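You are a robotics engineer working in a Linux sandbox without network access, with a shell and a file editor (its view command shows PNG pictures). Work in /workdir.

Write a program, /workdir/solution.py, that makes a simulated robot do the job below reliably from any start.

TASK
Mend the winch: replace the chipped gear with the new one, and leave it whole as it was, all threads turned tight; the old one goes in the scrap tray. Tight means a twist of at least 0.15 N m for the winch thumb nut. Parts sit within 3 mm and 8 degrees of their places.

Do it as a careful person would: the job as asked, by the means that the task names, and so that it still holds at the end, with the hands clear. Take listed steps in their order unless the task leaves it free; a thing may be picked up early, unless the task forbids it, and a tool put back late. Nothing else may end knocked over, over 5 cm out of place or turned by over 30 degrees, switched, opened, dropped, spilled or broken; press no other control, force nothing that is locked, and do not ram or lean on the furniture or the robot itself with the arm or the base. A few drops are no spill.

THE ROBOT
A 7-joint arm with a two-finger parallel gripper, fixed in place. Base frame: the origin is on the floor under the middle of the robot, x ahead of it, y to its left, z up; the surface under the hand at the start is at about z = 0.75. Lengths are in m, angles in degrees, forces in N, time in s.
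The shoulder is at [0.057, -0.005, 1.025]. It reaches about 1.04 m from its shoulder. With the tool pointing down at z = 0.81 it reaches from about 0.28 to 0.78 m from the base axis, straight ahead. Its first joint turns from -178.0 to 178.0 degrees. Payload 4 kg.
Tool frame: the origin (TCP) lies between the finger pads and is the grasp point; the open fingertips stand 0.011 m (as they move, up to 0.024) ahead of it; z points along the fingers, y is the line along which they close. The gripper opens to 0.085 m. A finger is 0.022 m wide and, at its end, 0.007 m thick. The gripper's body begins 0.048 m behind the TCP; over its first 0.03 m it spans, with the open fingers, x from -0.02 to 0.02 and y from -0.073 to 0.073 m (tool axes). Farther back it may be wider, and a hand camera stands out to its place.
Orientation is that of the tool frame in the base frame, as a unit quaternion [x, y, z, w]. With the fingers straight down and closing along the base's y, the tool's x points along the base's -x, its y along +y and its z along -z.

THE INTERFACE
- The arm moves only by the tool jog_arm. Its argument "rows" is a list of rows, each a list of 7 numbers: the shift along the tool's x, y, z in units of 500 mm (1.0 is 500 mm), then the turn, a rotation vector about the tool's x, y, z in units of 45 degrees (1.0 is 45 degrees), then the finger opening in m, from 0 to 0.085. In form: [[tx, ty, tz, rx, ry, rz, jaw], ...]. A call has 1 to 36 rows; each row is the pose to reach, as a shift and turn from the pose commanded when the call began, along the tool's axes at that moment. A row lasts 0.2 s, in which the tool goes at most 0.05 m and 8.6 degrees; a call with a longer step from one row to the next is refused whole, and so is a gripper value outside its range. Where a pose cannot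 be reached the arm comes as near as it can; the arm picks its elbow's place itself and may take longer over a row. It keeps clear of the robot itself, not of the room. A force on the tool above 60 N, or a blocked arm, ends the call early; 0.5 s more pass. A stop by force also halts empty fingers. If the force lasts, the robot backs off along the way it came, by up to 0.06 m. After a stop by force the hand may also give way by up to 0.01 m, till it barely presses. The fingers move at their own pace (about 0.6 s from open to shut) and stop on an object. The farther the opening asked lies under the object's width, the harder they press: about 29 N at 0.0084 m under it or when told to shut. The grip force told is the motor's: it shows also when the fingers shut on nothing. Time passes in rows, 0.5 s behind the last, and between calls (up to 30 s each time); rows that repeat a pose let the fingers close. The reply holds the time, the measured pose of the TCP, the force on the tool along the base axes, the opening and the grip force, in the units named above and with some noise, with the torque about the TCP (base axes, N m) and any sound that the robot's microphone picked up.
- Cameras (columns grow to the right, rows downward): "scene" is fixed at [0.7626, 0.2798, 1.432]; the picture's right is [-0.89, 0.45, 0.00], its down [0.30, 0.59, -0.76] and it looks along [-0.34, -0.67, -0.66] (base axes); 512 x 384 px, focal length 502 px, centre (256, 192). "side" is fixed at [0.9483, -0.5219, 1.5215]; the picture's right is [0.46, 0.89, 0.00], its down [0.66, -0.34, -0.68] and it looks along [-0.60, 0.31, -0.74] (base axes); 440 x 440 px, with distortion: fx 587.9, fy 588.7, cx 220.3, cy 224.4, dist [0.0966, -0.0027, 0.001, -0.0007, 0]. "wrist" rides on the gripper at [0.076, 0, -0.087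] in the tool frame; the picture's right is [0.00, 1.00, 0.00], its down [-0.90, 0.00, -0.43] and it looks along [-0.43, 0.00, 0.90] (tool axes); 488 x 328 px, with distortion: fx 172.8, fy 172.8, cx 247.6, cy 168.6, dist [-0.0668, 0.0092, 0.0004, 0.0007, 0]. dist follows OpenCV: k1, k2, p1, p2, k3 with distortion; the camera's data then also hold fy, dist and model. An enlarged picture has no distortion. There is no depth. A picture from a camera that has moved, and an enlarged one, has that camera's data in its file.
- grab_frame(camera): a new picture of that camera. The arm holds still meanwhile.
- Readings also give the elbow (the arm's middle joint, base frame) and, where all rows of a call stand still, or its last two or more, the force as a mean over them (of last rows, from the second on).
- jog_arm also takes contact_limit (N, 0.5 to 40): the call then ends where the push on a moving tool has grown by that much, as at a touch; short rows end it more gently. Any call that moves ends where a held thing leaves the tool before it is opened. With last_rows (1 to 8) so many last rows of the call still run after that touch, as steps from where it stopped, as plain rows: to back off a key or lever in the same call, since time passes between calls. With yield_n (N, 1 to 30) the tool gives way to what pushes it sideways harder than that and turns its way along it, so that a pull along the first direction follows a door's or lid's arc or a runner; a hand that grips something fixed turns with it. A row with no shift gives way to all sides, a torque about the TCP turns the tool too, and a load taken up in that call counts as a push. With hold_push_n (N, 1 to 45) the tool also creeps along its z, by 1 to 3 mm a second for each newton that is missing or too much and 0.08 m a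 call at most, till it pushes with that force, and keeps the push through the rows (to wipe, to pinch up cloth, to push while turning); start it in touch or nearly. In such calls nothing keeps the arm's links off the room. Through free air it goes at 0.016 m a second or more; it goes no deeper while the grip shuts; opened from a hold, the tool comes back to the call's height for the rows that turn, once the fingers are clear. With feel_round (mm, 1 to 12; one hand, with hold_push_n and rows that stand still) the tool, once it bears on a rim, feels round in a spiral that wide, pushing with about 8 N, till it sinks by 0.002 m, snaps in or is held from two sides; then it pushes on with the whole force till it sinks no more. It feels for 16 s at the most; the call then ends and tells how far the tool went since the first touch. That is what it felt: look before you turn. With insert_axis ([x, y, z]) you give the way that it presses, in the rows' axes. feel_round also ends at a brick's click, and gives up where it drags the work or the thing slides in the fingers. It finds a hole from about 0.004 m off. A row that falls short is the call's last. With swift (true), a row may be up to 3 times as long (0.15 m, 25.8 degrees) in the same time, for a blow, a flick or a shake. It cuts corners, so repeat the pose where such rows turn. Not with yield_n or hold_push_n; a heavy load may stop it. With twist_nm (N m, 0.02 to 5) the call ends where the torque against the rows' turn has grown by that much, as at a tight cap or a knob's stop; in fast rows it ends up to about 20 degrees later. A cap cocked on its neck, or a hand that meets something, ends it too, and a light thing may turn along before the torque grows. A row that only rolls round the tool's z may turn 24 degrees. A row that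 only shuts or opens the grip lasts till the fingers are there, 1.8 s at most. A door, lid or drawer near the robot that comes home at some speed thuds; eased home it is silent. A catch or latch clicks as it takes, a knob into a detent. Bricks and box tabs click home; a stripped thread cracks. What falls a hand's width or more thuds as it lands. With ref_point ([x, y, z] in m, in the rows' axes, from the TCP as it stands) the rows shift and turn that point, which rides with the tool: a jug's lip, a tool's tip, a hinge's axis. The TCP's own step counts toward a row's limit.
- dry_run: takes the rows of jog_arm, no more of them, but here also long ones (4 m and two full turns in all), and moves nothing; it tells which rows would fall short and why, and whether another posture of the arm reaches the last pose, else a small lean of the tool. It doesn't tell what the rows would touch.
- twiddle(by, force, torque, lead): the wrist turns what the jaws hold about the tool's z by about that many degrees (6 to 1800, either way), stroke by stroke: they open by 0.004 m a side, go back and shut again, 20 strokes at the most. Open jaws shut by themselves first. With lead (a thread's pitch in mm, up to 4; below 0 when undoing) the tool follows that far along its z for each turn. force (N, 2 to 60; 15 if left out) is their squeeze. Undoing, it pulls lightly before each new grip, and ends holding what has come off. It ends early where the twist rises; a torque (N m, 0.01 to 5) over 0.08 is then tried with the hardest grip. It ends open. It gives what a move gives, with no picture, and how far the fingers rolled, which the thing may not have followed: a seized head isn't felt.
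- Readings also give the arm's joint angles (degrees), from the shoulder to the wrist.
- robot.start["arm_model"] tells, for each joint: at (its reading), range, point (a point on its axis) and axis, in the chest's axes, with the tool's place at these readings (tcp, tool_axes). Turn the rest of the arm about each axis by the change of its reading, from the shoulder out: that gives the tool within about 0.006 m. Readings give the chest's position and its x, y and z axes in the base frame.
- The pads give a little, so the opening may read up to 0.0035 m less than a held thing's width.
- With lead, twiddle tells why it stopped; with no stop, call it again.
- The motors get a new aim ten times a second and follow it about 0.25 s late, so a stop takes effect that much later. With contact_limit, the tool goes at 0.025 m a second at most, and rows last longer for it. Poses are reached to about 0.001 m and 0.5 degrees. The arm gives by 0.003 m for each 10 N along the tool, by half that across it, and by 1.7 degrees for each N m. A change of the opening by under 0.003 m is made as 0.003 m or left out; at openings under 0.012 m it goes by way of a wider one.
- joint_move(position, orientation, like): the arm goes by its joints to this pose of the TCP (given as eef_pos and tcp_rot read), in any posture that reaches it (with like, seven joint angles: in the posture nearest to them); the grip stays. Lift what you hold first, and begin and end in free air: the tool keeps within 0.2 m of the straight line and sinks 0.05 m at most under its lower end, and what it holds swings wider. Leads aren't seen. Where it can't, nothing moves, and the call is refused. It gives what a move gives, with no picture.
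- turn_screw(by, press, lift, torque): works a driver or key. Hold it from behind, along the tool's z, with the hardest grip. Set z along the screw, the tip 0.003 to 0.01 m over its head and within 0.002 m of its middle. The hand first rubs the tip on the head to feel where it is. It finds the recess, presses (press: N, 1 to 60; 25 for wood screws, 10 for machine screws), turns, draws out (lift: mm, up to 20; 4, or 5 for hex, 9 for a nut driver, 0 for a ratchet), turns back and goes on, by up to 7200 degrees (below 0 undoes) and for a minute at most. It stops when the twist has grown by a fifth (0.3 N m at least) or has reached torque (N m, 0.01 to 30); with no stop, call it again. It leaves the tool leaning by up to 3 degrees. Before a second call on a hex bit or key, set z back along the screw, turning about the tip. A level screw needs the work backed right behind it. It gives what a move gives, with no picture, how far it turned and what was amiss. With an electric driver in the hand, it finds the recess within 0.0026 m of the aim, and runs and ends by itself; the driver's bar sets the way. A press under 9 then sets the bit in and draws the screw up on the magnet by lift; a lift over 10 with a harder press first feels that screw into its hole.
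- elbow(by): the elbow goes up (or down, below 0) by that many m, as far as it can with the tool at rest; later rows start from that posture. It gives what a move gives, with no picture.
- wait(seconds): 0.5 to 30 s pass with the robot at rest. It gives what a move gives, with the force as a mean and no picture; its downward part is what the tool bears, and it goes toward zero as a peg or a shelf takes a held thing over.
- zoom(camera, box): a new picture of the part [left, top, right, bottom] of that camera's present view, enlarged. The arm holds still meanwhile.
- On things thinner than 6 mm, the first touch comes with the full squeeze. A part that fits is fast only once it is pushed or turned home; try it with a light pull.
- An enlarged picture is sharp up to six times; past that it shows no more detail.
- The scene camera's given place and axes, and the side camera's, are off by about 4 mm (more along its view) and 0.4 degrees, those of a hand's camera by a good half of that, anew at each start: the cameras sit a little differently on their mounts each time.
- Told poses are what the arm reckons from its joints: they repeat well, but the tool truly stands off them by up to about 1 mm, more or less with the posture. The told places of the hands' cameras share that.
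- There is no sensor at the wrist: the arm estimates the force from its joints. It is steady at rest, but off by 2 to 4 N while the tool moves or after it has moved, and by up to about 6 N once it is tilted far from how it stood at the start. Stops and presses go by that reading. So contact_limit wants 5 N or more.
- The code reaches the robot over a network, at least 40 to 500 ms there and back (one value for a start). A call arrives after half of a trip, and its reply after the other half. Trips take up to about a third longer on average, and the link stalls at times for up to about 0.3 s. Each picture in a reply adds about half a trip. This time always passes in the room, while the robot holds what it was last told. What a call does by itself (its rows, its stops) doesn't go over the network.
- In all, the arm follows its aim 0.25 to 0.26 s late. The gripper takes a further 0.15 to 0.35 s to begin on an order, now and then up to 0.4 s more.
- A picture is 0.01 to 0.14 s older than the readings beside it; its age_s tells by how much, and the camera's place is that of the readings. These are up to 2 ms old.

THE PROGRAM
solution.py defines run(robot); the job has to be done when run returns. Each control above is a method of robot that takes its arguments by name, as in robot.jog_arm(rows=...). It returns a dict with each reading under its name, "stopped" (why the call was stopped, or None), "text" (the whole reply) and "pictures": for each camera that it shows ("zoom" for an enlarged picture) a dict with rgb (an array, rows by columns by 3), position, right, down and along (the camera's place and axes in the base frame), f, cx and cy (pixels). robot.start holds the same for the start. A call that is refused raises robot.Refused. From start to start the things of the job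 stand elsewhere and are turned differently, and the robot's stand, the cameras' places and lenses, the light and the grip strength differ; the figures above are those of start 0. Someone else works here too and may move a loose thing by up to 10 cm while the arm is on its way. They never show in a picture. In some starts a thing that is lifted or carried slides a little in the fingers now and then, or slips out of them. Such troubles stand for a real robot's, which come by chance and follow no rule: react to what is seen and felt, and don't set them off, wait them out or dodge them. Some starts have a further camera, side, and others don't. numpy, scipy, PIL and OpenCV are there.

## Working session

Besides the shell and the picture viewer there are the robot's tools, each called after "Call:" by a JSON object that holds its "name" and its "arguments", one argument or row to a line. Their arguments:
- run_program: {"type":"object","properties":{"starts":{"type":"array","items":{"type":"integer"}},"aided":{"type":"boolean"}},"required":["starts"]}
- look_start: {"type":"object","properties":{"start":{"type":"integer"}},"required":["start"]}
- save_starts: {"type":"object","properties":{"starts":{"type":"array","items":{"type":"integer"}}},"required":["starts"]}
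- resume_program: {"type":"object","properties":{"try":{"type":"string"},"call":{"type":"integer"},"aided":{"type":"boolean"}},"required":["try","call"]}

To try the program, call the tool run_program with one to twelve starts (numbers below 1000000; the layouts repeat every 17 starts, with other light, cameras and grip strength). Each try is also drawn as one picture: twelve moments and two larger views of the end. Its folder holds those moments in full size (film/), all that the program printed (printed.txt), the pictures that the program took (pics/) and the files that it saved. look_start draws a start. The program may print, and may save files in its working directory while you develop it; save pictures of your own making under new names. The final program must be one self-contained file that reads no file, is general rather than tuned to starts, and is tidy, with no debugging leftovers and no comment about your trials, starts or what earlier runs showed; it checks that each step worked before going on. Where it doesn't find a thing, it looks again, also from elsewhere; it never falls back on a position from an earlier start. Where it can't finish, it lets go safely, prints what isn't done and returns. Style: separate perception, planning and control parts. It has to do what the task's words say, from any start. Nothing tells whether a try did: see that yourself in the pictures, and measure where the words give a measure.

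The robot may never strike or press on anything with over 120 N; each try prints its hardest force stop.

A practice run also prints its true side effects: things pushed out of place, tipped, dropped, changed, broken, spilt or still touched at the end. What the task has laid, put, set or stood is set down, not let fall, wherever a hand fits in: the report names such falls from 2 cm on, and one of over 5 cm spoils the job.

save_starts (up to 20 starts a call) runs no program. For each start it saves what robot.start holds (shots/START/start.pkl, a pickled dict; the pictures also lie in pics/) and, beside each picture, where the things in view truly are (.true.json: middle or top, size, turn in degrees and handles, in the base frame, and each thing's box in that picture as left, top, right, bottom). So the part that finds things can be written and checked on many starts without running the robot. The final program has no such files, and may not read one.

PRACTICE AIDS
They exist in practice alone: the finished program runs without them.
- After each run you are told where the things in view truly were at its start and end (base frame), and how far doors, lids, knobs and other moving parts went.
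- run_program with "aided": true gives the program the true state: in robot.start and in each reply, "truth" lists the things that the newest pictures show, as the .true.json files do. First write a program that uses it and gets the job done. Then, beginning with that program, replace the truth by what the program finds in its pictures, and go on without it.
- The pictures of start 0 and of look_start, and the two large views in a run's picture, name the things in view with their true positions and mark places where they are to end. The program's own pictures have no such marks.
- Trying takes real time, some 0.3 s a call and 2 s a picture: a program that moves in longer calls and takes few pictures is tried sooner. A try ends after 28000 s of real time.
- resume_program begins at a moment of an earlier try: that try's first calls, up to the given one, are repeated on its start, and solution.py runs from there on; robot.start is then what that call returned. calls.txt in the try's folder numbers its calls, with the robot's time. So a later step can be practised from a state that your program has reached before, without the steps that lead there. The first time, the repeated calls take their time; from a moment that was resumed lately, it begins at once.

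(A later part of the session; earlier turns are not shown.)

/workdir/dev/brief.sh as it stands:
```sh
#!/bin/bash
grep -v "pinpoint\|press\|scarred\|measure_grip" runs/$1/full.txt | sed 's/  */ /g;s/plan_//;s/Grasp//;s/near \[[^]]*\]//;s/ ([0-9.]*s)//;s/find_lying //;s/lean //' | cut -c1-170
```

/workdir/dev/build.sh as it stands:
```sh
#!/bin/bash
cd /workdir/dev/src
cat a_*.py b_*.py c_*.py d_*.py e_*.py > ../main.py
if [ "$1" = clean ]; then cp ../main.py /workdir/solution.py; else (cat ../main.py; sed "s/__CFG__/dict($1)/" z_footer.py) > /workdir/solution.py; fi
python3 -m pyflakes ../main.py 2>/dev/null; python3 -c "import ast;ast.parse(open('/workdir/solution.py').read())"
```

Call:
{"name": "resume_program", "arguments": {
  "try": "027_start23",
  "call": 515,
  "aided": true
}}

```text
start 23: the program ran to its end; ended at 1201 s after 3 calls; force stops 0; side effects: none; picture: runs/029_start23/film.png
truly, at the start (base frame, m): new gear middle [0.31, -0.354, 0.764], turned 88.0 degrees; drum gear middle [0.268, -0.495, 0.8], turned 180.0 degrees; bridge bar middle [0.292, -0.495, 0.821], turned 180.0 degrees; winch thumb nut middle [0.364, -0.495, 0.833], turned 180.0 degrees; winch thumb nut middle [0.22, -0.495, 0.833], turned 180.0 degrees; chipped gear middle [0.304, -0.495, 0.8], turned 180.0 degrees; scrap tray top [0.096, -0.5, 0.754], turned -111.0 degrees; dynamo crank middle [0.386, -0.607, 0.818], turned to 0.0 degrees (shut 0.0, open 360.0)
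truly, at the end (base frame, m): new gear middle [0.31, -0.354, 0.764], turned 88.0 degrees; drum gear middle [0.012, -0.384, 0.764], turned -13.0 degrees; bridge bar middle [0.432, -0.445, 0.755], turned -90.0 degrees; winch thumb nut middle [0.507, -0.478, 0.763], turned 66.0 degrees; winch thumb nut middle [0.191, -0.417, 0.757], turned 68.0 degrees; chipped gear middle [0.096, -0.499, 0.768], turned 159.0 degrees; scrap tray top [0.096, -0.5, 0.754], turned -111.0 degrees; dynamo crank middle [0.386, -0.607, 0.818], turned to 0.0 degrees (shut 0.0, open 360.0); hand dynamo middle [0.42, -0.61, 0.773], turned 175.0 degrees; scrap tray middle [0.096, -0.5, 0.762], turned -111.0 degrees
truly, parts that move: dynamo crank turns from 0 (shut) to 360 (open) degrees: 0 at the start, 0 to 0 on the way, 0 at the end; lamp head turns from 0 (shut) to 60 (open) degrees: -0 at the start, -0 to -0 on the way, -0 at the end
[-26.5, 75.1, 96.8, 43.7, 95.5, -105.3, -175.5] [ 515.6 -483.4  894.6] -67.31654373827308
jog [-25.0, 74.9, 97.6, 51.8, 97.2, -105.0, -168.6] [ 485.2 -483.4  894.5] -67.31654373827308 1179.8
jog [-28.0, 61.6, 91.2, 41.3, 108.5, -111.3, -154.5] [ 472.4 -468.8 1020.7] -47.64579898505882 1182.8
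the arm's posture did not suit the way
[-49.5, 20.3, 1.1, 75.1, -0.2, 84.5, 5.8] [ 354.3 -353.4 1080. ] -44.772731125947686 1201.1
```

```bash
cd /workdir && dev/build.sh "topple=[2,3],finish=1,which='dnmgn'"
```

```text
(no output)
```

Call:
{"name": "run_program", "arguments": {
  "starts": [23,26],
  "aided": true
}}

```text
start 23: the program ran to its end; ended at 2037 s after 915 calls; force stops 0; side effects: none; picture: runs/030_start23/film.png
truly, at the start (base frame, m): new gear middle [0.31, -0.354, 0.764], turned 88.0 degrees; drum gear middle [0.268, -0.495, 0.8], turned 180.0 degrees; bridge bar middle [0.292, -0.495, 0.821], turned 180.0 degrees; winch thumb nut middle [0.364, -0.495, 0.833], turned 180.0 degrees; winch thumb nut middle [0.22, -0.495, 0.833], turned 180.0 degrees; chipped gear middle [0.304, -0.495, 0.8], turned 180.0 degrees; scrap tray top [0.096, -0.5, 0.754], turned -111.0 degrees; dynamo crank middle [0.386, -0.607, 0.818], turned to 0.0 degrees (shut 0.0, open 360.0)
truly, at the end (base frame, m): new gear middle [0.304, -0.495, 0.8], turned -148.0 degrees; drum gear middle [0.268, -0.495, 0.8], turned -42.0 degrees; bridge bar middle [0.291, -0.495, 0.821], turned 180.0 degrees; winch thumb nut middle [0.364, -0.495, 0.833], turned -129.0 degrees; winch thumb nut middle [0.22, -0.495, 0.833], turned -111.0 degrees; chipped gear middle [0.096, -0.501, 0.768], turned 159.0 degrees; scrap tray top [0.096, -0.5, 0.754], turned -111.0 degrees; dynamo crank middle [0.386, -0.607, 0.818], turned to 0.0 degrees (shut 0.0, open 360.0); hand dynamo middle [0.42, -0.61, 0.773], turned 175.0 degrees; propeller middle [0.271, -0.739, 0.81], turned -172.0 degrees; scrap tray middle [0.096, -0.5, 0.762], turned -111.0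 degrees; fan switch middle [0.177, -0.763, 0.776], turned to -14.0 degrees (shut -14.0, open 14.0); propeller middle [0.39, -0.808, 0.812], turned 138.0 degrees; battery fan model middle [0.235, -0.785, 0.786], turned -172.0 degrees; double-a battery middle [0.23, -0.798, 0.768], turned -82.0 degrees; double-a battery middle [0.216, -0.804, 0.768], turned 98.0 degrees
truly, parts that move: dynamo crank turns from 0 (shut) to 360 (open) degrees: 0 at the start, 0 to 0 on the way, 0 at the end; fan switch turns from -14 (shut) to 14 (open) degrees: -14 at the start, -14 to -14 on the way, -14 at the end; lamp head turns from 0 (shut) to 60 (open) degrees: -0 at the start, -0 to -0 on the way, -0 at the end; tilting solar panel turns from 0 (shut) to 80 (open) degrees: -0 at the start, -0 to -0 on the way, -0 at the end
The winch is mended.

start 26: the program ran to its end; ended at 2143 s after 907 calls; force stops 0; side effects: none; picture: runs/030_start26/film.png
truly, at the start (base frame, m): new gear middle [0.338, -0.477, 0.764], turned -41.0 degrees; drum gear middle [0.268, -0.595, 0.8], turned -180.0 degrees; bridge bar middle [0.292, -0.595, 0.821], turned -180.0 degrees; winch thumb nut middle [0.364, -0.595, 0.833], turned -180.0 degrees; winch thumb nut middle [0.22, -0.595, 0.833], turned -180.0 degrees; chipped gear middle [0.304, -0.595, 0.8], turned -180.0 degrees; scrap tray top [0.119, -0.615, 0.754], turned 75.0 degrees
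truly, at the end (base frame, m): new gear middle [0.304, -0.595, 0.8], turned -44.0 degrees; drum gear middle [0.268, -0.595, 0.8], turned -40.0 degrees; bridge bar middle [0.291, -0.596, 0.821], turned -180.0 degrees; winch thumb nut middle [0.364, -0.595, 0.833], turned 106.0 degrees; winch thumb nut middle [0.22, -0.595, 0.833], turned -46.0 degrees; chipped gear middle [0.12, -0.615, 0.768], turned 164.0 degrees; scrap tray top [0.119, -0.615, 0.754], turned 75.0 degrees; dynamo crank middle [0.387, -0.707, 0.818], turned to 0.0 degrees (shut 0.0, open 360.0); hand dynamo middle [0.42, -0.71, 0.773], turned 175.0 degrees; scrap tray middle [0.119, -0.615, 0.762], turned 75.0 degrees; propeller middle [0.271, -0.839, 0.81], turned -172.0 degrees; fan switch middle [0.177, -0.863, 0.776], turned to -14.0 degrees (shut -14.0, open 14.0); propeller middle [0.391, -0.908, 0.812], turned 138.0 degrees; battery fan model middle [0.235, -0.885, 0.786], turned -172.0 degrees; double-a battery middle [0.23, -0.898, 0.768], turned -82.0 degrees; double-a battery middle [0.216, -0.904, 0.768], turned 98.0 degrees
truly, parts that move: dynamo crank turns from 0 (shut) to 360 (open) degrees: 0 at the start, 0 to 0 on the way, 0 at the end; fan switch turns from -14 (shut) to 14 (open) degrees: -14 at the start, -14 to -14 on the way, -14 at the end; lamp head turns from 0 (shut) to 60 (open) degrees: -0 at the start, -0 to -0 on the way, -0 at the end; fan second spring slides from 0 (shut) to 9 (open) mm: 8.4 at the start, 8.4 to 8.4 on the way, 8.4 at the end
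The winch is mended.
```

```bash
cd /workdir && for s in 23 26; do echo == $s; dev/brief.sh 030_start$s | sed -n '/scrap tray/,/Done: fit the new/p' | grep -v "^ [0-9/s]* grasp.*True)" | sed 's/-> <\[.*\] yaw [-0-9.]* \(\[[^]]*\]\)> \([0-9.]* [0-9.]*\)$/-> \1 \2/' | cut -c1-125; done; dev/build.sh "drop=0.5,rows=(0,18),seed=7"
```

```text
== 23
Done: put the chipped gear in the scrap tray
 180/394s grasp drum gear -> (<[ 164.6 -412.1 773.1] yaw 158.2 [-0. 40.]> 55 False)
 189/417s parking -> <[ 150.5 -385.6 780.2] yaw -172.0 [ 0. -66.]>
 204/445s DRUM  TRUE [ 166. -385. 764.] t180 y-10.0 -> [ 44.8 -174.1] 0.92 0.83
 212/463s DRUM  TRUE [ 166. -385. 764.] t180 y-10.0 -> [ 56. 170.9] 0.92 0.86
 212/463s grasp drum gear -> (<[ 165.2 -384.4 779.2] yaw -81.2 [-0. 0.1]> 55 False)
 220/488s parking -> <[ 160.6 -415.6 778.4] yaw -81.1 [0. 0.]>
 233/511s DRUM  TRUE [ 161. -416. 764.] t180 y-10.0 -> [176.7 -32.2] 0.92 0.74
Done: topple drum gear
 233/511s grasp drum gear -> (<[ 166.7 -410.3 776.1] yaw 40.3 [ 0.2 39.7]> 55 False)
 244/537s parking -> <[ 140.5 -385.7 782.1] yaw 10.3 [ -0. -66.]>
 258/565s DRUM  TRUE [ 120. -390. 764.] t0 y-117.0 -> [ 0.4 -0.2] 0.91 0.84
 266/583s DRUM  TRUE [ 120. -390. 764.] t0 y-117.0 -> [-0.2 -0.1] 0.91 0.83
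 276/605s parking -> <[ 140.5 -405.7 791.3] yaw -14.4 [0. 0.]>
Done: right drum gear
 282/614s grasp first thumb nut -> (<[ 355.9 -413.4 776.4] yaw 29.0 [-0. 40.]> 26 False)
 289/629s parking -> <[ 10.4 -376.2 770.8] yaw 28.8 [ 0. -66.]>
 303/658s NUT  TRUE [ 35. -372. 763.] t90 y-67.0 [ 240. -418. 757.] t0 y70.0 -> [90. 0.6] 0.75 0.77
 303/658s grasp first thumb nut -> (<[ 31.2 -373.3 779.6] yaw 23.3 [ 0. 10.]> 26 False)
 311/681s parking -> <[ 10.4 -376.2 770.8] yaw 23.5 [ -0. -66.]>
 324/706s NUT  TRUE [ 19. -375. 757.] t180 y-136.0 [ 240. -418. 757.] t0 y70.0 -> [ 9.7 -179.5] 0.59 0.64
Done: topple first thumb nut
 324/706s grasp first thumb nut -> (<[ 12.8 -378.9 776.5] yaw -141.8 [-0.2 40.2]> 26 False)
 334/728s parking -> <[ 10.4 -376.2 770.8] yaw 8.0 [ -0. -66.]>
 348/759s NUT  TRUE [ 36. -375. 763.] t90 y99.0 [ 240. -418. 757.] t0 y70.0 -> [-33. -83.2] 0.68 0.75
 348/759s grasp first thumb nut -> (<[ 42. -374. 778.6] yaw 9.1 [-0. 19.5]> 26 False)
 358/783s parking -> <[ 40.4 -376.1 770.8] yaw 9.2 [ -0. -66.]>
 373/810s parking -> <[ 50.4 -376. 776. ] yaw -44.8 [0. 0.]>
Done: right first thumb nut
 379/819s grasp second thumb nut -> (<[ 245.8 -414. 776.4] yaw 30.9 [-0. 40.]> 26 False)
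 386/836s parking -> <[ 90.3 -345.9 770.8] yaw 30.5 [ 0. -66.]>
 400/864s NUT  TRUE [ 51. -376. 757.] t0 y-179.0 [ 113. -335. 763.] t90 y121.0 -> [89.7 0.2] 0.75 0.73
 400/864s grasp second thumb nut -> (<[ 114.1 -339.5 781.2] yaw 31.7 [15.1 10.1]> 26 False)
 407/886s parking -> <[ 90.3 -345.9 770.8] yaw 32.1 [ 0. -66.]>
 420/912s NUT  TRUE [ 51. -376. 757.] t0 y-179.0 [ 108. -334. 757.] t180 y152.0 -> [-178.9 18. ] 0.59 0.66
Done: topple second thumb nut
 420/912s grasp second thumb nut -> (<[ 102.9 -339.6 776.5] yaw -128.6 [ 0.1 40.2]> 26 False)
 427/931s parking -> <[ 90.3 -355.9 770.8] yaw 21.5 [ -0. -66.]>
 441/962s NUT  TRUE [ 51. -376. 757.] t0 y-179.0 [ 113. -347. 763.] t90 y-70.0 -> [89.5 -1.2] 0.67 0.71
 441/962s grasp second thumb nut -> (<[ 115.4 -351.1 781.1] yaw 20.4 [15. -0.5]> 26 False)
 451/986s parking -> <[ 90.3 -355.9 770.8] yaw 20.3 [ -0. -66.]>
 464/1012s NUT  TRUE [ 51. -376. 757.] t0 y-179.0 [ 102. -351. 757.] t0 y-100.0 -> [1.3 0.6] 0.86 0.79
 464/1012s grasp second thumb nut -> (<[ 100.2 -353. 775. ] yaw -123.5 [0. 0.]> 26 False)
 466/1019s grasp second thumb nut -> (<[ 101. -351. 775.] yaw -122.4 [0. 0.]> 26 False)
 474/1032s parking -> <[ 220.6 -415.3 775. ] yaw -92.5 [0. 0.]>
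 491/1056s parking -> <[ 220.6 -415.3 776.4] yaw -59.9 [0. 0.]>
Done: right second thumb nut
 497/1066s grasp new gear -> (<[ 301.7 -357.7 795.4] yaw -151.6 [ 0. 40.]> 12 False)
 506/1084s parking -> <[ 300.4 -375. 770.9] yaw -1.4 [ -0. -66.]>
 520/1116s GEAR  TRUE [ 330. -376. 764.] t132 y-70.0 [ 96. -501. 768.] t0 y159.0 -> [122.5 50.4] 0.92 0.77
 520/1116s grasp new gear -> (<[ 334.6 -375.3 784.6] yaw 4.3 [ -0. -12.5]> 51 False)
 527/1144s parking -> <[ 340.4 -374.8 781.7] yaw 4.1 [ 0. -60.]>
 540/1170s GEAR  TRUE [ 352. -374. 764.] t180 y-64.0 [ 96. -501. 768.] t0 y159.0 -> [ 44.3 174.2] 0.90 0.83
 540/1170s grasp new gear -> (<[ 351.4 -374.1 789. ] yaw -64.7 [-0. -0.2]> 51 False)
 547/1197s parking -> <[ 350.5 -394.8 788.6] yaw -64.8 [0. 0.]>
 560/1220s GEAR  TRUE -> [ 20.6 178.6] 0.90 0.84
Done: topple new gear
 560/1220s grasp new gear -> (<[ 357. -396.6 784.5] yaw -12.5 [-0.1 39.8]> 51 False)
 571/1250s parking -> <[ 500.8 -454.1 779.6] yaw -12.1 [ 0. -66.]>
 585/1280s GEAR  TRUE [ 494. -454. 764.] t0 y-134.0 [ 96. -501. 768.] t0 y159.0 -> [-0.2 0.2] 0.91 0.77
 595/1306s parking -> <[ 500.8 -474.1 793.6] yaw 15.3 [0. 0.]>
Done: right new gear
 601/1315s grasp first thumb nut -> (<[ 56.3 -380. 776.4] yaw -29.3 [-0. 40.]> 26 False)
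 610/1333s parking -> <[ 10.4 -376.2 770.8] yaw 30.9 [ -0. -66.]>
 624/1361s NUT  TRUE [ 31. -363. 763.] t90 y-60.0 [ 221. -416. 757.] t0 y-71.0 -> [89.6 0.3] 0.75 0.71
 624/1361s grasp first thumb nut -> (<[ 32.2 -367.8 782.1] yaw 33.2 [15.3 20. ]> 26 False)
 632/1385s parking -> <[ 10.4 -376.2 770.8] yaw 32.9 [ 0. -66.]>
 645/1411s NUT  TRUE [ 22. -370. 757.] t180 y-14.0 [ 221. -416. 757.] t0 y-71.0 -> [149. 99.9] 0.59 0.65
 645/1411s grasp first thumb nut -> (<[ 21. -369.8 775.8] yaw -161.1 [-0. 0.6]> 26 False)
 655/1429s parking -> <[ 20.4 -376.2 774.8] yaw -131.0 [0. 0.]>
 668/1452s NUT  TRUE -> [ 50.5 -171.9] 0.60 0.68
Done: topple first thumb nut
 668/1452s grasp first thumb nut -> (<[ 26.1 -375.4 776.6] yaw 4.4 [ 0.3 39.1]> 26 False)
 676/1471s parking -> <[ 30.4 -376.1 770.8] yaw 4.4 [ -0. -66.]>
 689/1498s NUT  TRUE [ 76. -378. 757.] t180 y2.0 [ 221. -416. 757.] t0 y-71.0 -> [ 29.2 -177.3] 0.61 0.67
 689/1498s grasp first thumb nut -> (<[ 81.5 -377.6 776.5] yaw 3.1 [ 0.3 39.8]> 26 False)
 701/1525s parking -> <[ 30.4 -376.1 770.8] yaw 3.0 [ 0. -66.]>
 715/1552s NUT  TRUE [ 55. -394. 763.] t90 y-89.0 [ 221. -416. 757.] t0 y-71.0 -> [73.7 51. ] 0.68 0.78
 715/1552s grasp first thumb nut -> (<[ 64.7 -393.9 777.5] yaw 1.1 [-0. 29.6]> 26 False)
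 724/1577s parking -> <[ 60.4 -376. 771.2] yaw 1.2 [ 0. -60.]>
 737/1602s parking -> <[ 70.4 -376. 776.7] yaw -59.8 [0. 0.]>
Done: right first thumb nut
 760/1644s ease_into_mesh -> 0.19
Done: fit the new gear
== 26
Done: put the chipped gear in the scrap tray
 172/414s grasp drum gear -> (<[ 288.3 -514. 792.8] yaw 8.0 [ 0. 40.]> 24 False)
 180/432s parking -> <[ 392.1 -465. 775.5] yaw 7.8 [ -0. -66.]>
 194/462s DRUM  TRUE [ 426. -466. 769.] t141 y20.0 -> [140.7 3.2] 0.92 0.76
 194/462s grasp drum gear -> (<[ 427.7 -468. 782.3] yaw -167.2 [-9.5 -8.2]> 55 False)
 203/485s parking -> <[ 432.1 -465.1 775.6] yaw -137.1 [ 0. 30.]>
 216/510s DRUM  TRUE -> [ -65.7 -167.4] 0.92 0.83
 216/510s grasp drum gear -> (<[ 437.8 -460.4 778.9] yaw -78.7 [0.1 0.1]> 55 False)
 223/536s parking -> <[ 422.1 -455.1 778.4] yaw -78.7 [0. 0.]>
 236/560s DRUM  TRUE -> [ 109. -143.1] 0.92 0.82
Done: topple drum gear
 236/560s grasp drum gear -> (<[ 414.2 -459.8 775.7] yaw -146.8 [-0.1 40. ]> 55 False)
 245/590s parking -> <[ 442.1 -455.1 782. ] yaw 33.5 [ 0. -66.]>
 260/625s DRUM  TRUE [ 428. -461. 764.] t0 y18.0 -> [0.5 0.2] 0.90 0.85
 268/644s DRUM  TRUE [ 428. -461. 764.] t0 y18.0 -> [0.3 0.1] 0.91 0.84
 281/669s parking -> <[ 422.1 -465.1 791.1] yaw 59.8 [0. 0.]>
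Done: right drum gear
 287/679s grasp first thumb nut -> (<[ 406.5 -520.5 776.1] yaw 43.0 [ 0. 40.]> 26 False)
 296/697s parking -> <[ 11.8 -564.1 770.6] yaw -16.7 [ -0. -66.]>
 310/728s NUT  TRUE [ 54. -576. 757.] t0 y-8.0 [ 221. -516. 757.] t0 y66.0 -> [-0.3 -0.7] 0.94 0.91
 310/728s grasp first thumb nut -> (<[ 42.2 -571.8 775.8] yaw 158.6 [-0. 40.]> 26 False)
 321/750s parking -> <[ 11.8 -564.1 770.6] yaw -21.5 [ -0. -66.]>
 336/785s NUT  TRUE [ 35. -573. 763.] t90 y-111.0 [ 221. -516. 757.] t0 y66.0 -> [89.6 -1.4] 0.83 0.74
Done: topple first thumb nut
 336/785s grasp first thumb nut -> (<[ 25.5 -569.7 777. ] yaw 159.0 [-0. 29.6]> 26 False)
 344/803s parking -> <[ 11.8 -574.1 771. ] yaw -21.3 [ 0. -60.]>
 360/836s parking -> <[ 21.8 -564.1 775.4] yaw -30.2 [0. 0.]>
Done: right first thumb nut
 366/846s grasp second thumb nut -> (<[ 213.5 -514.2 776.1] yaw 164.2 [ 0. 40.]> 26 False)
 377/869s parking -> <[ 282.1 -444.7 770.8] yaw 44.1 [ -0. -66.]>
 392/904s NUT  TRUE [ 21. -564. 757.] t0 y-5.0 [ 299. -428. 763.] t90 y-47.0 -> [90. 0.5] 0.86 0.60
 392/904s grasp second thumb nut -> (<[ 294.6 -439. 781.7] yaw 40.8 [ 15.3 -19.5]> 26 False)
 401/929s parking -> <[ 11.6 -644.1 770.4] yaw -19.2 [ -0. -66.]>
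 415/960s NUT  TRUE [ 21. -564. 757.] t0 y-5.0 [ 20. -642. 757.] t180 y-114.0 -> [166.2 -68.3] 0.71 0.69
 415/960s grasp second thumb nut -> (<[ 20. -641.9 775.2] yaw 134.0 [-0.3 0.1]> 26 False)
 422/976s parking -> <[ 11.7 -624.1 774.5] yaw 134.1 [0. 0.]>
 435/998s NUT  TRUE [ 21. -564. 757.] t0 y-5.0 [ 12. -624. 757.] t180 y-115.0 -> [-127.5 -126.4] 0.71 0.64
Done: topple second thumb nut
 435/998s grasp second thumb nut -> (<[ 18.7 -621.9 776.9] yaw 20.6 [ 0. 39.6]> 26 False)
 443/1017s parking -> <[ 222. -484.6 770.8] yaw -9.9 [ 0. -66.]>
 457/1048s NUT  TRUE [ 21. -564. 757.] t0 y-5.0 [ 266. -492. 757.] t180 y-145.0 -> [166.3 -66.8] 0.72 0.65
 457/1048s grasp second thumb nut -> (<[ 273.8 -490.6 776.8] yaw 11.5 [-0. 39.2]> 26 False)
 465/1072s parking -> <[ 11.7 -634.1 770.5] yaw -18.4 [ 0. -66.]>
 479/1104s NUT  TRUE [ 21. -564. 757.] t0 y-5.0 [ 32. -649. 763.] t90 y69.0 -> [ 71.4 -53.8] 0.76 0.65
 479/1104s grasp second thumb nut -> (<[ 32.7 -643.4 780.7] yaw -22.9 [-15.1 9.2]> 26 False)
 489/1128s parking -> <[ 11.6 -644.1 770.4] yaw -23.1 [ -0. -66.]>
 502/1157s NUT  TRUE [ 21. -564. 757.] t0 y-5.0 [ 21. -645. 757.] t0 y3.0 -> [-0.5 -0.9] 0.94 0.88
 502/1157s grasp second thumb nut -> (<[ 19.5 -649.1 774.7] yaw -115.3 [0. 0.]> 26 False)
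 504/1165s grasp second thumb nut -> (<[ 19.4 -649.4 774.7] yaw -114.6 [0. 0.]> 26 False)
 512/1179s parking -> <[ 11.7 -614.1 774.7] yaw -144.7 [0. 0.]>
 530/1210s parking -> <[ 11.7 -614.1 775. ] yaw 44.8 [0. 0.]>
Done: right second thumb nut
 536/1220s grasp new gear -> (<[ 346. -476.1 795.1] yaw 4.4 [ 0. 40.]> 12 False)
 543/1236s parking -> <[ 302. -474.8 770.9] yaw 4.3 [ -0. -66.]>
 557/1267s GEAR  TRUE [ 328. -476. 764.] t131 y-111.0 [ 120. -615. 768.] t0 y164.0 -> [113.8 65.8] 0.93 0.80
 557/1267s grasp new gear -> (<[ 333.5 -474.4 784.6] yaw 12.9 [ -0. -11.5]> 51 False)
 567/1298s parking -> <[ 322.1 -464.8 781.8] yaw 12.7 [ 0. -60.]>
 580/1325s GEAR  TRUE -> [-154.7 91. ] 0.92 0.82
 580/1325s grasp new gear -> (<[ 334.2 -461.2 788.7] yaw -45.9 [ 0.4 -0.4]> 51 False)
 586/1351s parking -> <[ 342. -494.9 788.5] yaw -46.2 [0. 0.]>
 599/1375s GEAR  TRUE [ 341. -496. 764.] t180 y-121.0 [ 120. -615. 768.] t0 y164.0 -> [ -58.1 -170.1] 0.92 0.88
Done: topple new gear
 599/1375s grasp new gear -> (<[ 348.1 -491.4 785.4] yaw 32.6 [ 0.1 39.7]> 51 False)
 610/1410s parking -> <[ 292. -474.8 780.4] yaw 2.6 [ -0. -66.]>
 624/1440s GEAR  TRUE [ 282. -466. 764.] t0 y-33.0 [ 120. -615. 768.] t0 y164.0 -> [ 0.2 -0.1] 0.92 0.83
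 636/1472s parking -> <[ 282. -494.7 793.7] yaw 45.0 [0. 0.]>
Done: right new gear
 642/1481s grasp first thumb nut -> (<[ 14.8 -559.8 776.1] yaw 147.9 [-0. 40.]> 26 False)
 649/1504s parking -> <[ 22.1 -444.1 770.9] yaw 27.9 [ 0. -66.]>
 664/1540s NUT  TRUE [ 47. -439. 763.] t90 y117.0 [ 12. -613. 757.] t0 y-29.0 -> [89.4 0.3] 0.86 0.70
 664/1540s grasp first thumb nut -> (<[ 43.4 -447. 780.5] yaw 25.6 [15.1 -9.2]> 26 False)
 671/1563s parking -> <[ 42.1 -444.1 770.9] yaw 25.9 [ 0. -66.]>
 684/1591s NUT  TRUE [ 54. -445. 757.] t180 y22.0 [ 12. -613. 757.] t0 y-29.0 -> [ -41.3 -174.8] 0.71 0.63
Done: topple first thumb nut
 684/1591s grasp first thumb nut -> (<[ 48.8 -451.4 776.7] yaw -127.2 [-0. 40.4]> 26 False)
 693/1613s parking -> <[ 192. -474.5 770.8] yaw -6.9 [ 0. -66.]>
 707/1646s NUT  TRUE [ 215. -500. 763.] t90 y87.0 [ 12. -613. 757.] t0 y-29.0 -> [89.2 -3. ] 0.84 0.65
 707/1646s grasp first thumb nut -> (<[ 224.9 -500.6 777.3] yaw -2.8 [ 0. 29.3]> 26 False)
 716/1670s parking -> <[ 202. -504.5 771.1] yaw -3.0 [ -0. -60.]>
 731/1697s parking -> <[ 212. -504.6 776.5] yaw 0.2 [0. 0.]>
Done: right first thumb nut
 749/1725s GEAR  TRUE [ 352. -502. 764.] t0 y-33.0 [ 120. -615. 768.] t0 y164.0 -> [ 0. -0.2] 0.93 0.87
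 757/1748s GEAR  TRUE [ 352. -502. 764.] t0 y-33.0 [ 120. -615. 768.] t0 y164.0 -> [-0.2 0.2] 0.93 0.83
Done: fit the new gear
```

Call:
{"name": "run_program", "arguments": {
  "starts": [27,28,29,30],
  "aided": true
}}

```text
start 27: the program ran to its end; ended at 1363 s after 642 calls; force stops 0; side effects: none; picture: runs/031_start27/film.png
truly, at the start (base frame, m): new gear middle [0.359, -0.475, 0.764], turned 121.0 degrees; drum gear middle [0.268, -0.595, 0.8], turned -180.0 degrees; bridge bar middle [0.292, -0.595, 0.821], turned -180.0 degrees; winch thumb nut middle [0.364, -0.595, 0.833], turned -180.0 degrees; winch thumb nut middle [0.22, -0.595, 0.833], turned -180.0 degrees; chipped gear middle [0.304, -0.595, 0.8], turned -180.0 degrees; scrap tray top [0.138, -0.635, 0.754], turned 146.0 degrees; scrap tray middle [0.138, -0.635, 0.762], turned 146.0 degrees; red motor lead middle [-0.009, -0.751, 0.751]; black motor lead middle [-0.015, -0.751, 0.751]; large pulley middle [-0.044, -0.765, 0.751], turned 167.0 degrees; red holder lead middle [-0.114, -0.726, 0.751]; dynamo crank middle [0.387, -0.707, 0.818], turned to 0.0 degrees (shut 0.0, open 360.0); drive belt middle [-0.044, -0.77, 0.751]
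truly, at the end (base frame, m): new gear middle [0.304, -0.595, 0.8], turned 62.0 degrees; drum gear middle [0.268, -0.595, 0.8], turned 169.0 degrees; bridge bar middle [0.293, -0.595, 0.821], turned 180.0 degrees; winch thumb nut middle [0.364, -0.595, 0.833], turned -40.0 degrees; winch thumb nut middle [0.22, -0.595, 0.833], turned 34.0 degrees; chipped gear middle [0.137, -0.633, 0.768], turned 173.0 degrees; scrap tray top [0.138, -0.635, 0.754], turned 146.0 degrees; dynamo crank middle [0.387, -0.707, 0.818], turned to 0.0 degrees (shut 0.0, open 360.0); hand dynamo middle [0.42, -0.71, 0.773], turned 175.0 degrees; scrap tray middle [0.138, -0.635, 0.762], turned 146.0 degrees; propeller middle [0.271, -0.839, 0.81], turned -172.0 degrees; fan switch middle [0.177, -0.863, 0.776], turned to -14.0 degrees (shut -14.0, open 14.0); propeller middle [0.391, -0.908, 0.812], turned 138.0 degrees; fan second spring middle [0.212, -0.876, 0.768], slid to 0.0084 (shut 0.0, open 0.009); battery fan model middle [0.235, -0.885, 0.786], turned -172.0 degrees; double-a battery middle [0.23, -0.898, 0.768], turned -82.0 degrees
truly, parts that move: dynamo crank turns from 0 (shut) to 360 (open) degrees: 0 at the start, 0 to 0 on the way, 0 at the end; fan switch turns from -14 (shut) to 14 (open) degrees: -14 at the start, -14 to -14 on the way, -14 at the end; fan second spring slides from 0 (shut) to 9 (open) mm: 8.4 at the start, 8.4 to 8.4 on the way, 8.4 at the end; lamp head turns from 0 (shut) to 60 (open) degrees: -0 at the start, -0 to -0 on the way, -0 at the end
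   ! injected drop at [120.5   70.32  34.7 ]
Trouble while trying to take off the first thumb nut: the first thumb nut did not come to rest where it should
   ! injected drop at [140.2   39.82  60.1 ]
Trouble while trying to take off the drum gear: the part has slipped out of the fingers
   ! injected drop at [-154.1   -38.58   80.1 ]
Trouble while trying to put the chipped gear in the scrap tray: the part has slipped out of the fingers
   ! injected drop at [ 12.9    0.02 123.7 ]
Trouble while trying to fit the new gear: the part has slipped out of the fingers
Trouble while trying to fit the bridge bar: the fingers did not close on the bridge bar
   ! injected drop at [-174.2   114.72  122.3 ]
Trouble while trying to fit the bridge bar: the part has slipped out of the fingers
   ! injected drop at [ 54.7   18.72 122.  ]
Trouble while trying to screw the first thumb nut on tight: the part has slipped out of the fingers
   ! injected drop at [-70.3   -0.48 123.2 ]
Trouble while trying to screw the second thumb nut on tight: the part has slipped out of the fingers
The winch is mended.

start 28: the program ran to its end; ended at 1061 s after 435 calls; force stops 0; side effects: none; picture: runs/031_start28/film.png
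truly, at the start (base frame, m): new gear middle [0.338, -0.534, 0.764], turned 37.0 degrees; drum gear middle [0.168, -0.545, 0.8], turned 180.0 degrees; bridge bar middle [0.192, -0.545, 0.821], turned 180.0 degrees; winch thumb nut middle [0.264, -0.545, 0.833], turned 180.0 degrees; winch thumb nut middle [0.12, -0.545, 0.833], turned 180.0 degrees; chipped gear middle [0.204, -0.545, 0.8], turned 180.0 degrees; scrap tray top [0.052, -0.489, 0.754], turned -141.0 degrees
truly, at the end (base frame, m): new gear middle [0.204, -0.545, 0.8], turned 15.0 degrees; drum gear middle [0.168, -0.545, 0.8], turned 174.0 degrees; bridge bar middle [0.191, -0.545, 0.821], turned -180.0 degrees; winch thumb nut middle [0.264, -0.545, 0.833], turned 34.0 degrees; winch thumb nut middle [0.12, -0.545, 0.833], turned 10.0 degrees; chipped gear middle [0.052, -0.488, 0.768], turned 176.0 degrees; scrap tray top [0.052, -0.489, 0.754], turned -141.0 degrees; dynamo crank middle [0.286, -0.657, 0.818], turned to 0.0 degrees (shut 0.0, open 360.0); hand dynamo middle [0.32, -0.66, 0.773], turned 175.0 degrees; scrap tray middle [0.052, -0.489, 0.762], turned -141.0 degrees; propeller middle [0.171, -0.789, 0.81], turned -172.0 degrees; fan switch middle [0.077, -0.813, 0.776], turned to -14.0 degrees (shut -14.0, open 14.0); propeller middle [0.29, -0.858, 0.812], turned 138.0 degrees; battery fan model middle [0.135, -0.835, 0.786], turned -172.0 degrees; double-a battery middle [0.13, -0.848, 0.768], turned -82.0 degrees; double-a battery middle [0.115, -0.854, 0.768], turned 98.0 degrees
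truly, parts that move: dynamo crank turns from 0 (shut) to 360 (open) degrees: 0 at the start, 0 to 0 on the way, 0 at the end; tilting solar panel turns from 0 (shut) to 80 (open) degrees: -0 at the start, -0 to -0 on the way, -0 at the end; fan switch turns from -14 (shut) to 14 (open) degrees: -14 at the start, -14 to -14 on the way, -14 at the end; lamp head turns from 0 (shut) to 60 (open) degrees: -0 at the start, -0 to -0 on the way, -0 at the end; fan second spring slides from 0 (shut) to 9 (open) mm: 8.4 at the start, 8.4 to 8.4 on the way, 8.4 at the end
   ! injected drop at [109.28  70.31  48.9 ]
Trouble while trying to take off the first thumb nut: the part has slipped out of the fingers
   ! injected drop at [-12.22  20.81 120.  ]
Trouble while trying to take off the drum gear: the part has slipped out of the fingers
   ! injected drop at [-138.72   56.41   66.1 ]
Trouble while trying to put the chipped gear in the scrap tray: the part has slipped out of the fingers
   ! injected drop at [-22.72  -0.39 112.4 ]
   ! injected drop at [-71.11  -1.55 114.37]
The winch is mended.

start 29: the program ran to its end; ended at 3511 s after 1412 calls; force stops 0; side effects: none; picture: runs/031_start29/film.png
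truly, at the start (base frame, m): new gear middle [0.301, -0.389, 0.764], turned 61.0 degrees; drum gear middle [0.268, -0.495, 0.8], turned 180.0 degrees; bridge bar middle [0.292, -0.495, 0.821], turned 180.0 degrees; winch thumb nut middle [0.364, -0.495, 0.833], turned 180.0 degrees; winch thumb nut middle [0.22, -0.495, 0.833], turned 180.0 degrees; chipped gear middle [0.304, -0.495, 0.8], turned 180.0 degrees; scrap tray top [0.111, -0.437, 0.754], turned 126.0 degrees; dynamo crank middle [0.386, -0.607, 0.818], turned to 0.0 degrees (shut 0.0, open 360.0); scrap tray middle [0.111, -0.437, 0.762], turned 126.0 degrees; hand dynamo middle [0.42, -0.61, 0.773], turned 175.0 degrees
truly, at the end (base frame, m): new gear middle [0.304, -0.495, 0.8], turned 74.0 degrees; drum gear middle [0.268, -0.495, 0.8], turned 179.0 degrees; bridge bar middle [0.292, -0.495, 0.821], turned 180.0 degrees; winch thumb nut middle [0.134, -0.147, 0.059], turned 150.0 degrees; winch thumb nut middle [0.23, -0.416, 0.757], turned 73.0 degrees; chipped gear middle [0.109, -0.44, 0.768], turned -112.0 degrees; scrap tray top [0.111, -0.437, 0.754], turned 126.0 degrees; propeller middle [0.271, -0.739, 0.81], turned -172.0 degrees; fan switch middle [0.177, -0.763, 0.776], turned to -14.0 degrees (shut -14.0, open 14.0); dynamo crank middle [0.386, -0.607, 0.818], turned to 0.0 degrees (shut 0.0, open 360.0); fan second spring middle [0.212, -0.776, 0.768], slid to 0.0084 (shut 0.0, open 0.009); battery fan model middle [0.235, -0.785, 0.786], turned -172.0 degrees; double-a battery middle [0.23, -0.798, 0.768], turned -82.0 degrees; double-a battery middle [0.216, -0.804, 0.768], turned 98.0 degrees; fan first spring middle [0.234, -0.826, 0.768], slid to 0.0084 (shut 0.0, open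 0.009); hand dynamo middle [0.42, -0.61, 0.773], turned 175.0 degrees
truly, parts that move: dynamo crank turns from 0 (shut) to 360 (open) degrees: 0 at the start, 0 to 0 on the way, 0 at the end; fan switch turns from -14 (shut) to 14 (open) degrees: -14 at the start, -14 to -14 on the way, -14 at the end; lamp head turns from 0 (shut) to 60 (open) degrees: -0 at the start, -0 to -0 on the way, -0 at the end; fan second spring slides from 0 (shut) to 9 (open) mm: 8.4 at the start, 8.4 to 8.4 on the way, 8.4 at the end; tilting solar panel turns from 0 (shut) to 80 (open) degrees: -0 at the start, -0 to -0 on the way, -0 at the end; fan first spring slides from 0 (shut) to 9 (open) mm: 8.4 at the start, 8.4 to 8.4 on the way, 8.4 at the end; solar fan shaft turns from 0 (shut) to 360 (open) degrees: 32.1 at the start, 32.1 to 32.1 on the way, 32.1 at the end
   ! injected drop at [88.88 80.6  27.4 ]
   ! injected drop at [-60.82  79.8   62.5 ]
Trouble while trying to take off the second thumb nut: the part has slipped out of the fingers
   ! injected drop at [103.48  28.6  123.  ]
Trouble while trying to take off the bridge bar: the part has slipped out of the fingers
Trouble while trying to take off the bridge bar: the bridge bar is nowhere to be seen
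Trouble while trying to take off the bridge bar: the bridge bar is nowhere to be seen
Trouble while trying to take off the bridge bar: the bridge bar is nowhere to be seen
Trouble while trying to take off the bridge bar: the bridge bar is nowhere to be seen
   ! injected drop at [-109.52   34.5   140.5 ]
Trouble while trying to put the chipped gear in the scrap tray: the part has slipped out of the fingers
   ! injected drop at [ 72.88   3.1  108.4 ]
Trouble while trying to screw the first thumb nut on tight: the fingers could not turn the first thumb nut
Trouble while trying to screw the first thumb nut on tight: the first thumb nut is nowhere to be seen
Trouble while trying to screw the first thumb nut on tight: the first thumb nut is nowhere to be seen
Trouble while trying to screw the first thumb nut on tight: the first thumb nut is nowhere to be seen
Trouble while trying to screw the first thumb nut on tight: the first thumb nut is nowhere to be seen
Trouble while trying to screw the first thumb nut on tight: the first thumb nut is nowhere to be seen
Not done: screw the first thumb nut on tight; screw the second thumb nut on tight; check that the chipped gear is still in the tray

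start 30: the program ran to its end; ended at 1097 s after 455 calls; force stops 0; side effects: none; picture: runs/031_start30/film.png
truly, at the start (base frame, m): new gear middle [0.344, -0.597, 0.764], turned -155.0 degrees; drum gear middle [0.168, -0.645, 0.8], turned 180.0 degrees; bridge bar middle [0.192, -0.645, 0.821], turned 180.0 degrees; winch thumb nut middle [0.264, -0.645, 0.833], turned 180.0 degrees; winch thumb nut middle [0.12, -0.645, 0.833], turned 180.0 degrees; chipped gear middle [0.204, -0.645, 0.8], turned 180.0 degrees; scrap tray top [0.132, -0.531, 0.754], turned -97.0 degrees; scrap tray middle [0.132, -0.531, 0.762], turned -97.0 degrees
truly, at the end (base frame, m): new gear middle [0.204, -0.645, 0.8], turned -163.0 degrees; drum gear middle [0.168, -0.645, 0.8], turned 158.0 degrees; bridge bar middle [0.192, -0.645, 0.821], turned 180.0 degrees; winch thumb nut middle [0.264, -0.645, 0.833], turned 38.0 degrees; winch thumb nut middle [0.12, -0.645, 0.833], turned -2.0 degrees; chipped gear middle [0.134, -0.531, 0.768], turned 175.0 degrees; scrap tray top [0.132, -0.531, 0.754], turned -97.0 degrees; dynamo crank middle [0.286, -0.757, 0.818], turned to 0.0 degrees (shut 0.0, open 360.0); hand dynamo middle [0.32, -0.76, 0.773], turned 175.0 degrees; scrap tray middle [0.132, -0.531, 0.762], turned -97.0 degrees; propeller middle [0.171, -0.889, 0.81], turned -172.0 degrees; fan switch middle [0.077, -0.913, 0.776], turned to -14.0 degrees (shut -14.0, open 14.0); battery fan model middle [0.135, -0.935, 0.786], turned -172.0 degrees; double-a battery middle [0.13, -0.948, 0.768], turned -82.0 degrees; double-a battery middle [0.115, -0.954, 0.768], turned 98.0 degrees; red motor lead middle [-0.11, -0.801, 0.751]
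truly, parts that move: dynamo crank turns from 0 (shut) to 360 (open) degrees: 0 at the start, 0 to 0 on the way, 0 at the end; fan switch turns from -14 (shut) to 14 (open) degrees: -14 at the start, -14 to -14 on the way, -14 at the end; fan second spring slides from 0 (shut) to 9 (open) mm: 8.4 at the start, 8.4 to 8.4 on the way, 8.4 at the end
   ! injected drop at [51.27 78.83 39.9 ]
Trouble while trying to take off the first thumb nut: the part has slipped out of the fingers
   ! injected drop at [-159.63   50.83  123.7 ]
Trouble while trying to take off the second thumb nut: the part has slipped out of the fingers
   ! injected drop at [-47.53  14.23 123.5 ]
Trouble while trying to take off the bridge bar: the part has slipped out of the fingers
   ! injected drop at [-159.03   91.33   77.  ]
Trouble while trying to take off the drum gear: the part has slipped out of the fingers
   ! injected drop at [-31.33  69.33 123.8 ]
Trouble while trying to put the chipped gear in the scrap tray: the part has slipped out of the fingers
   ! injected drop at [ 72.17  -2.17 113.4 ]
The winch is mended.
```

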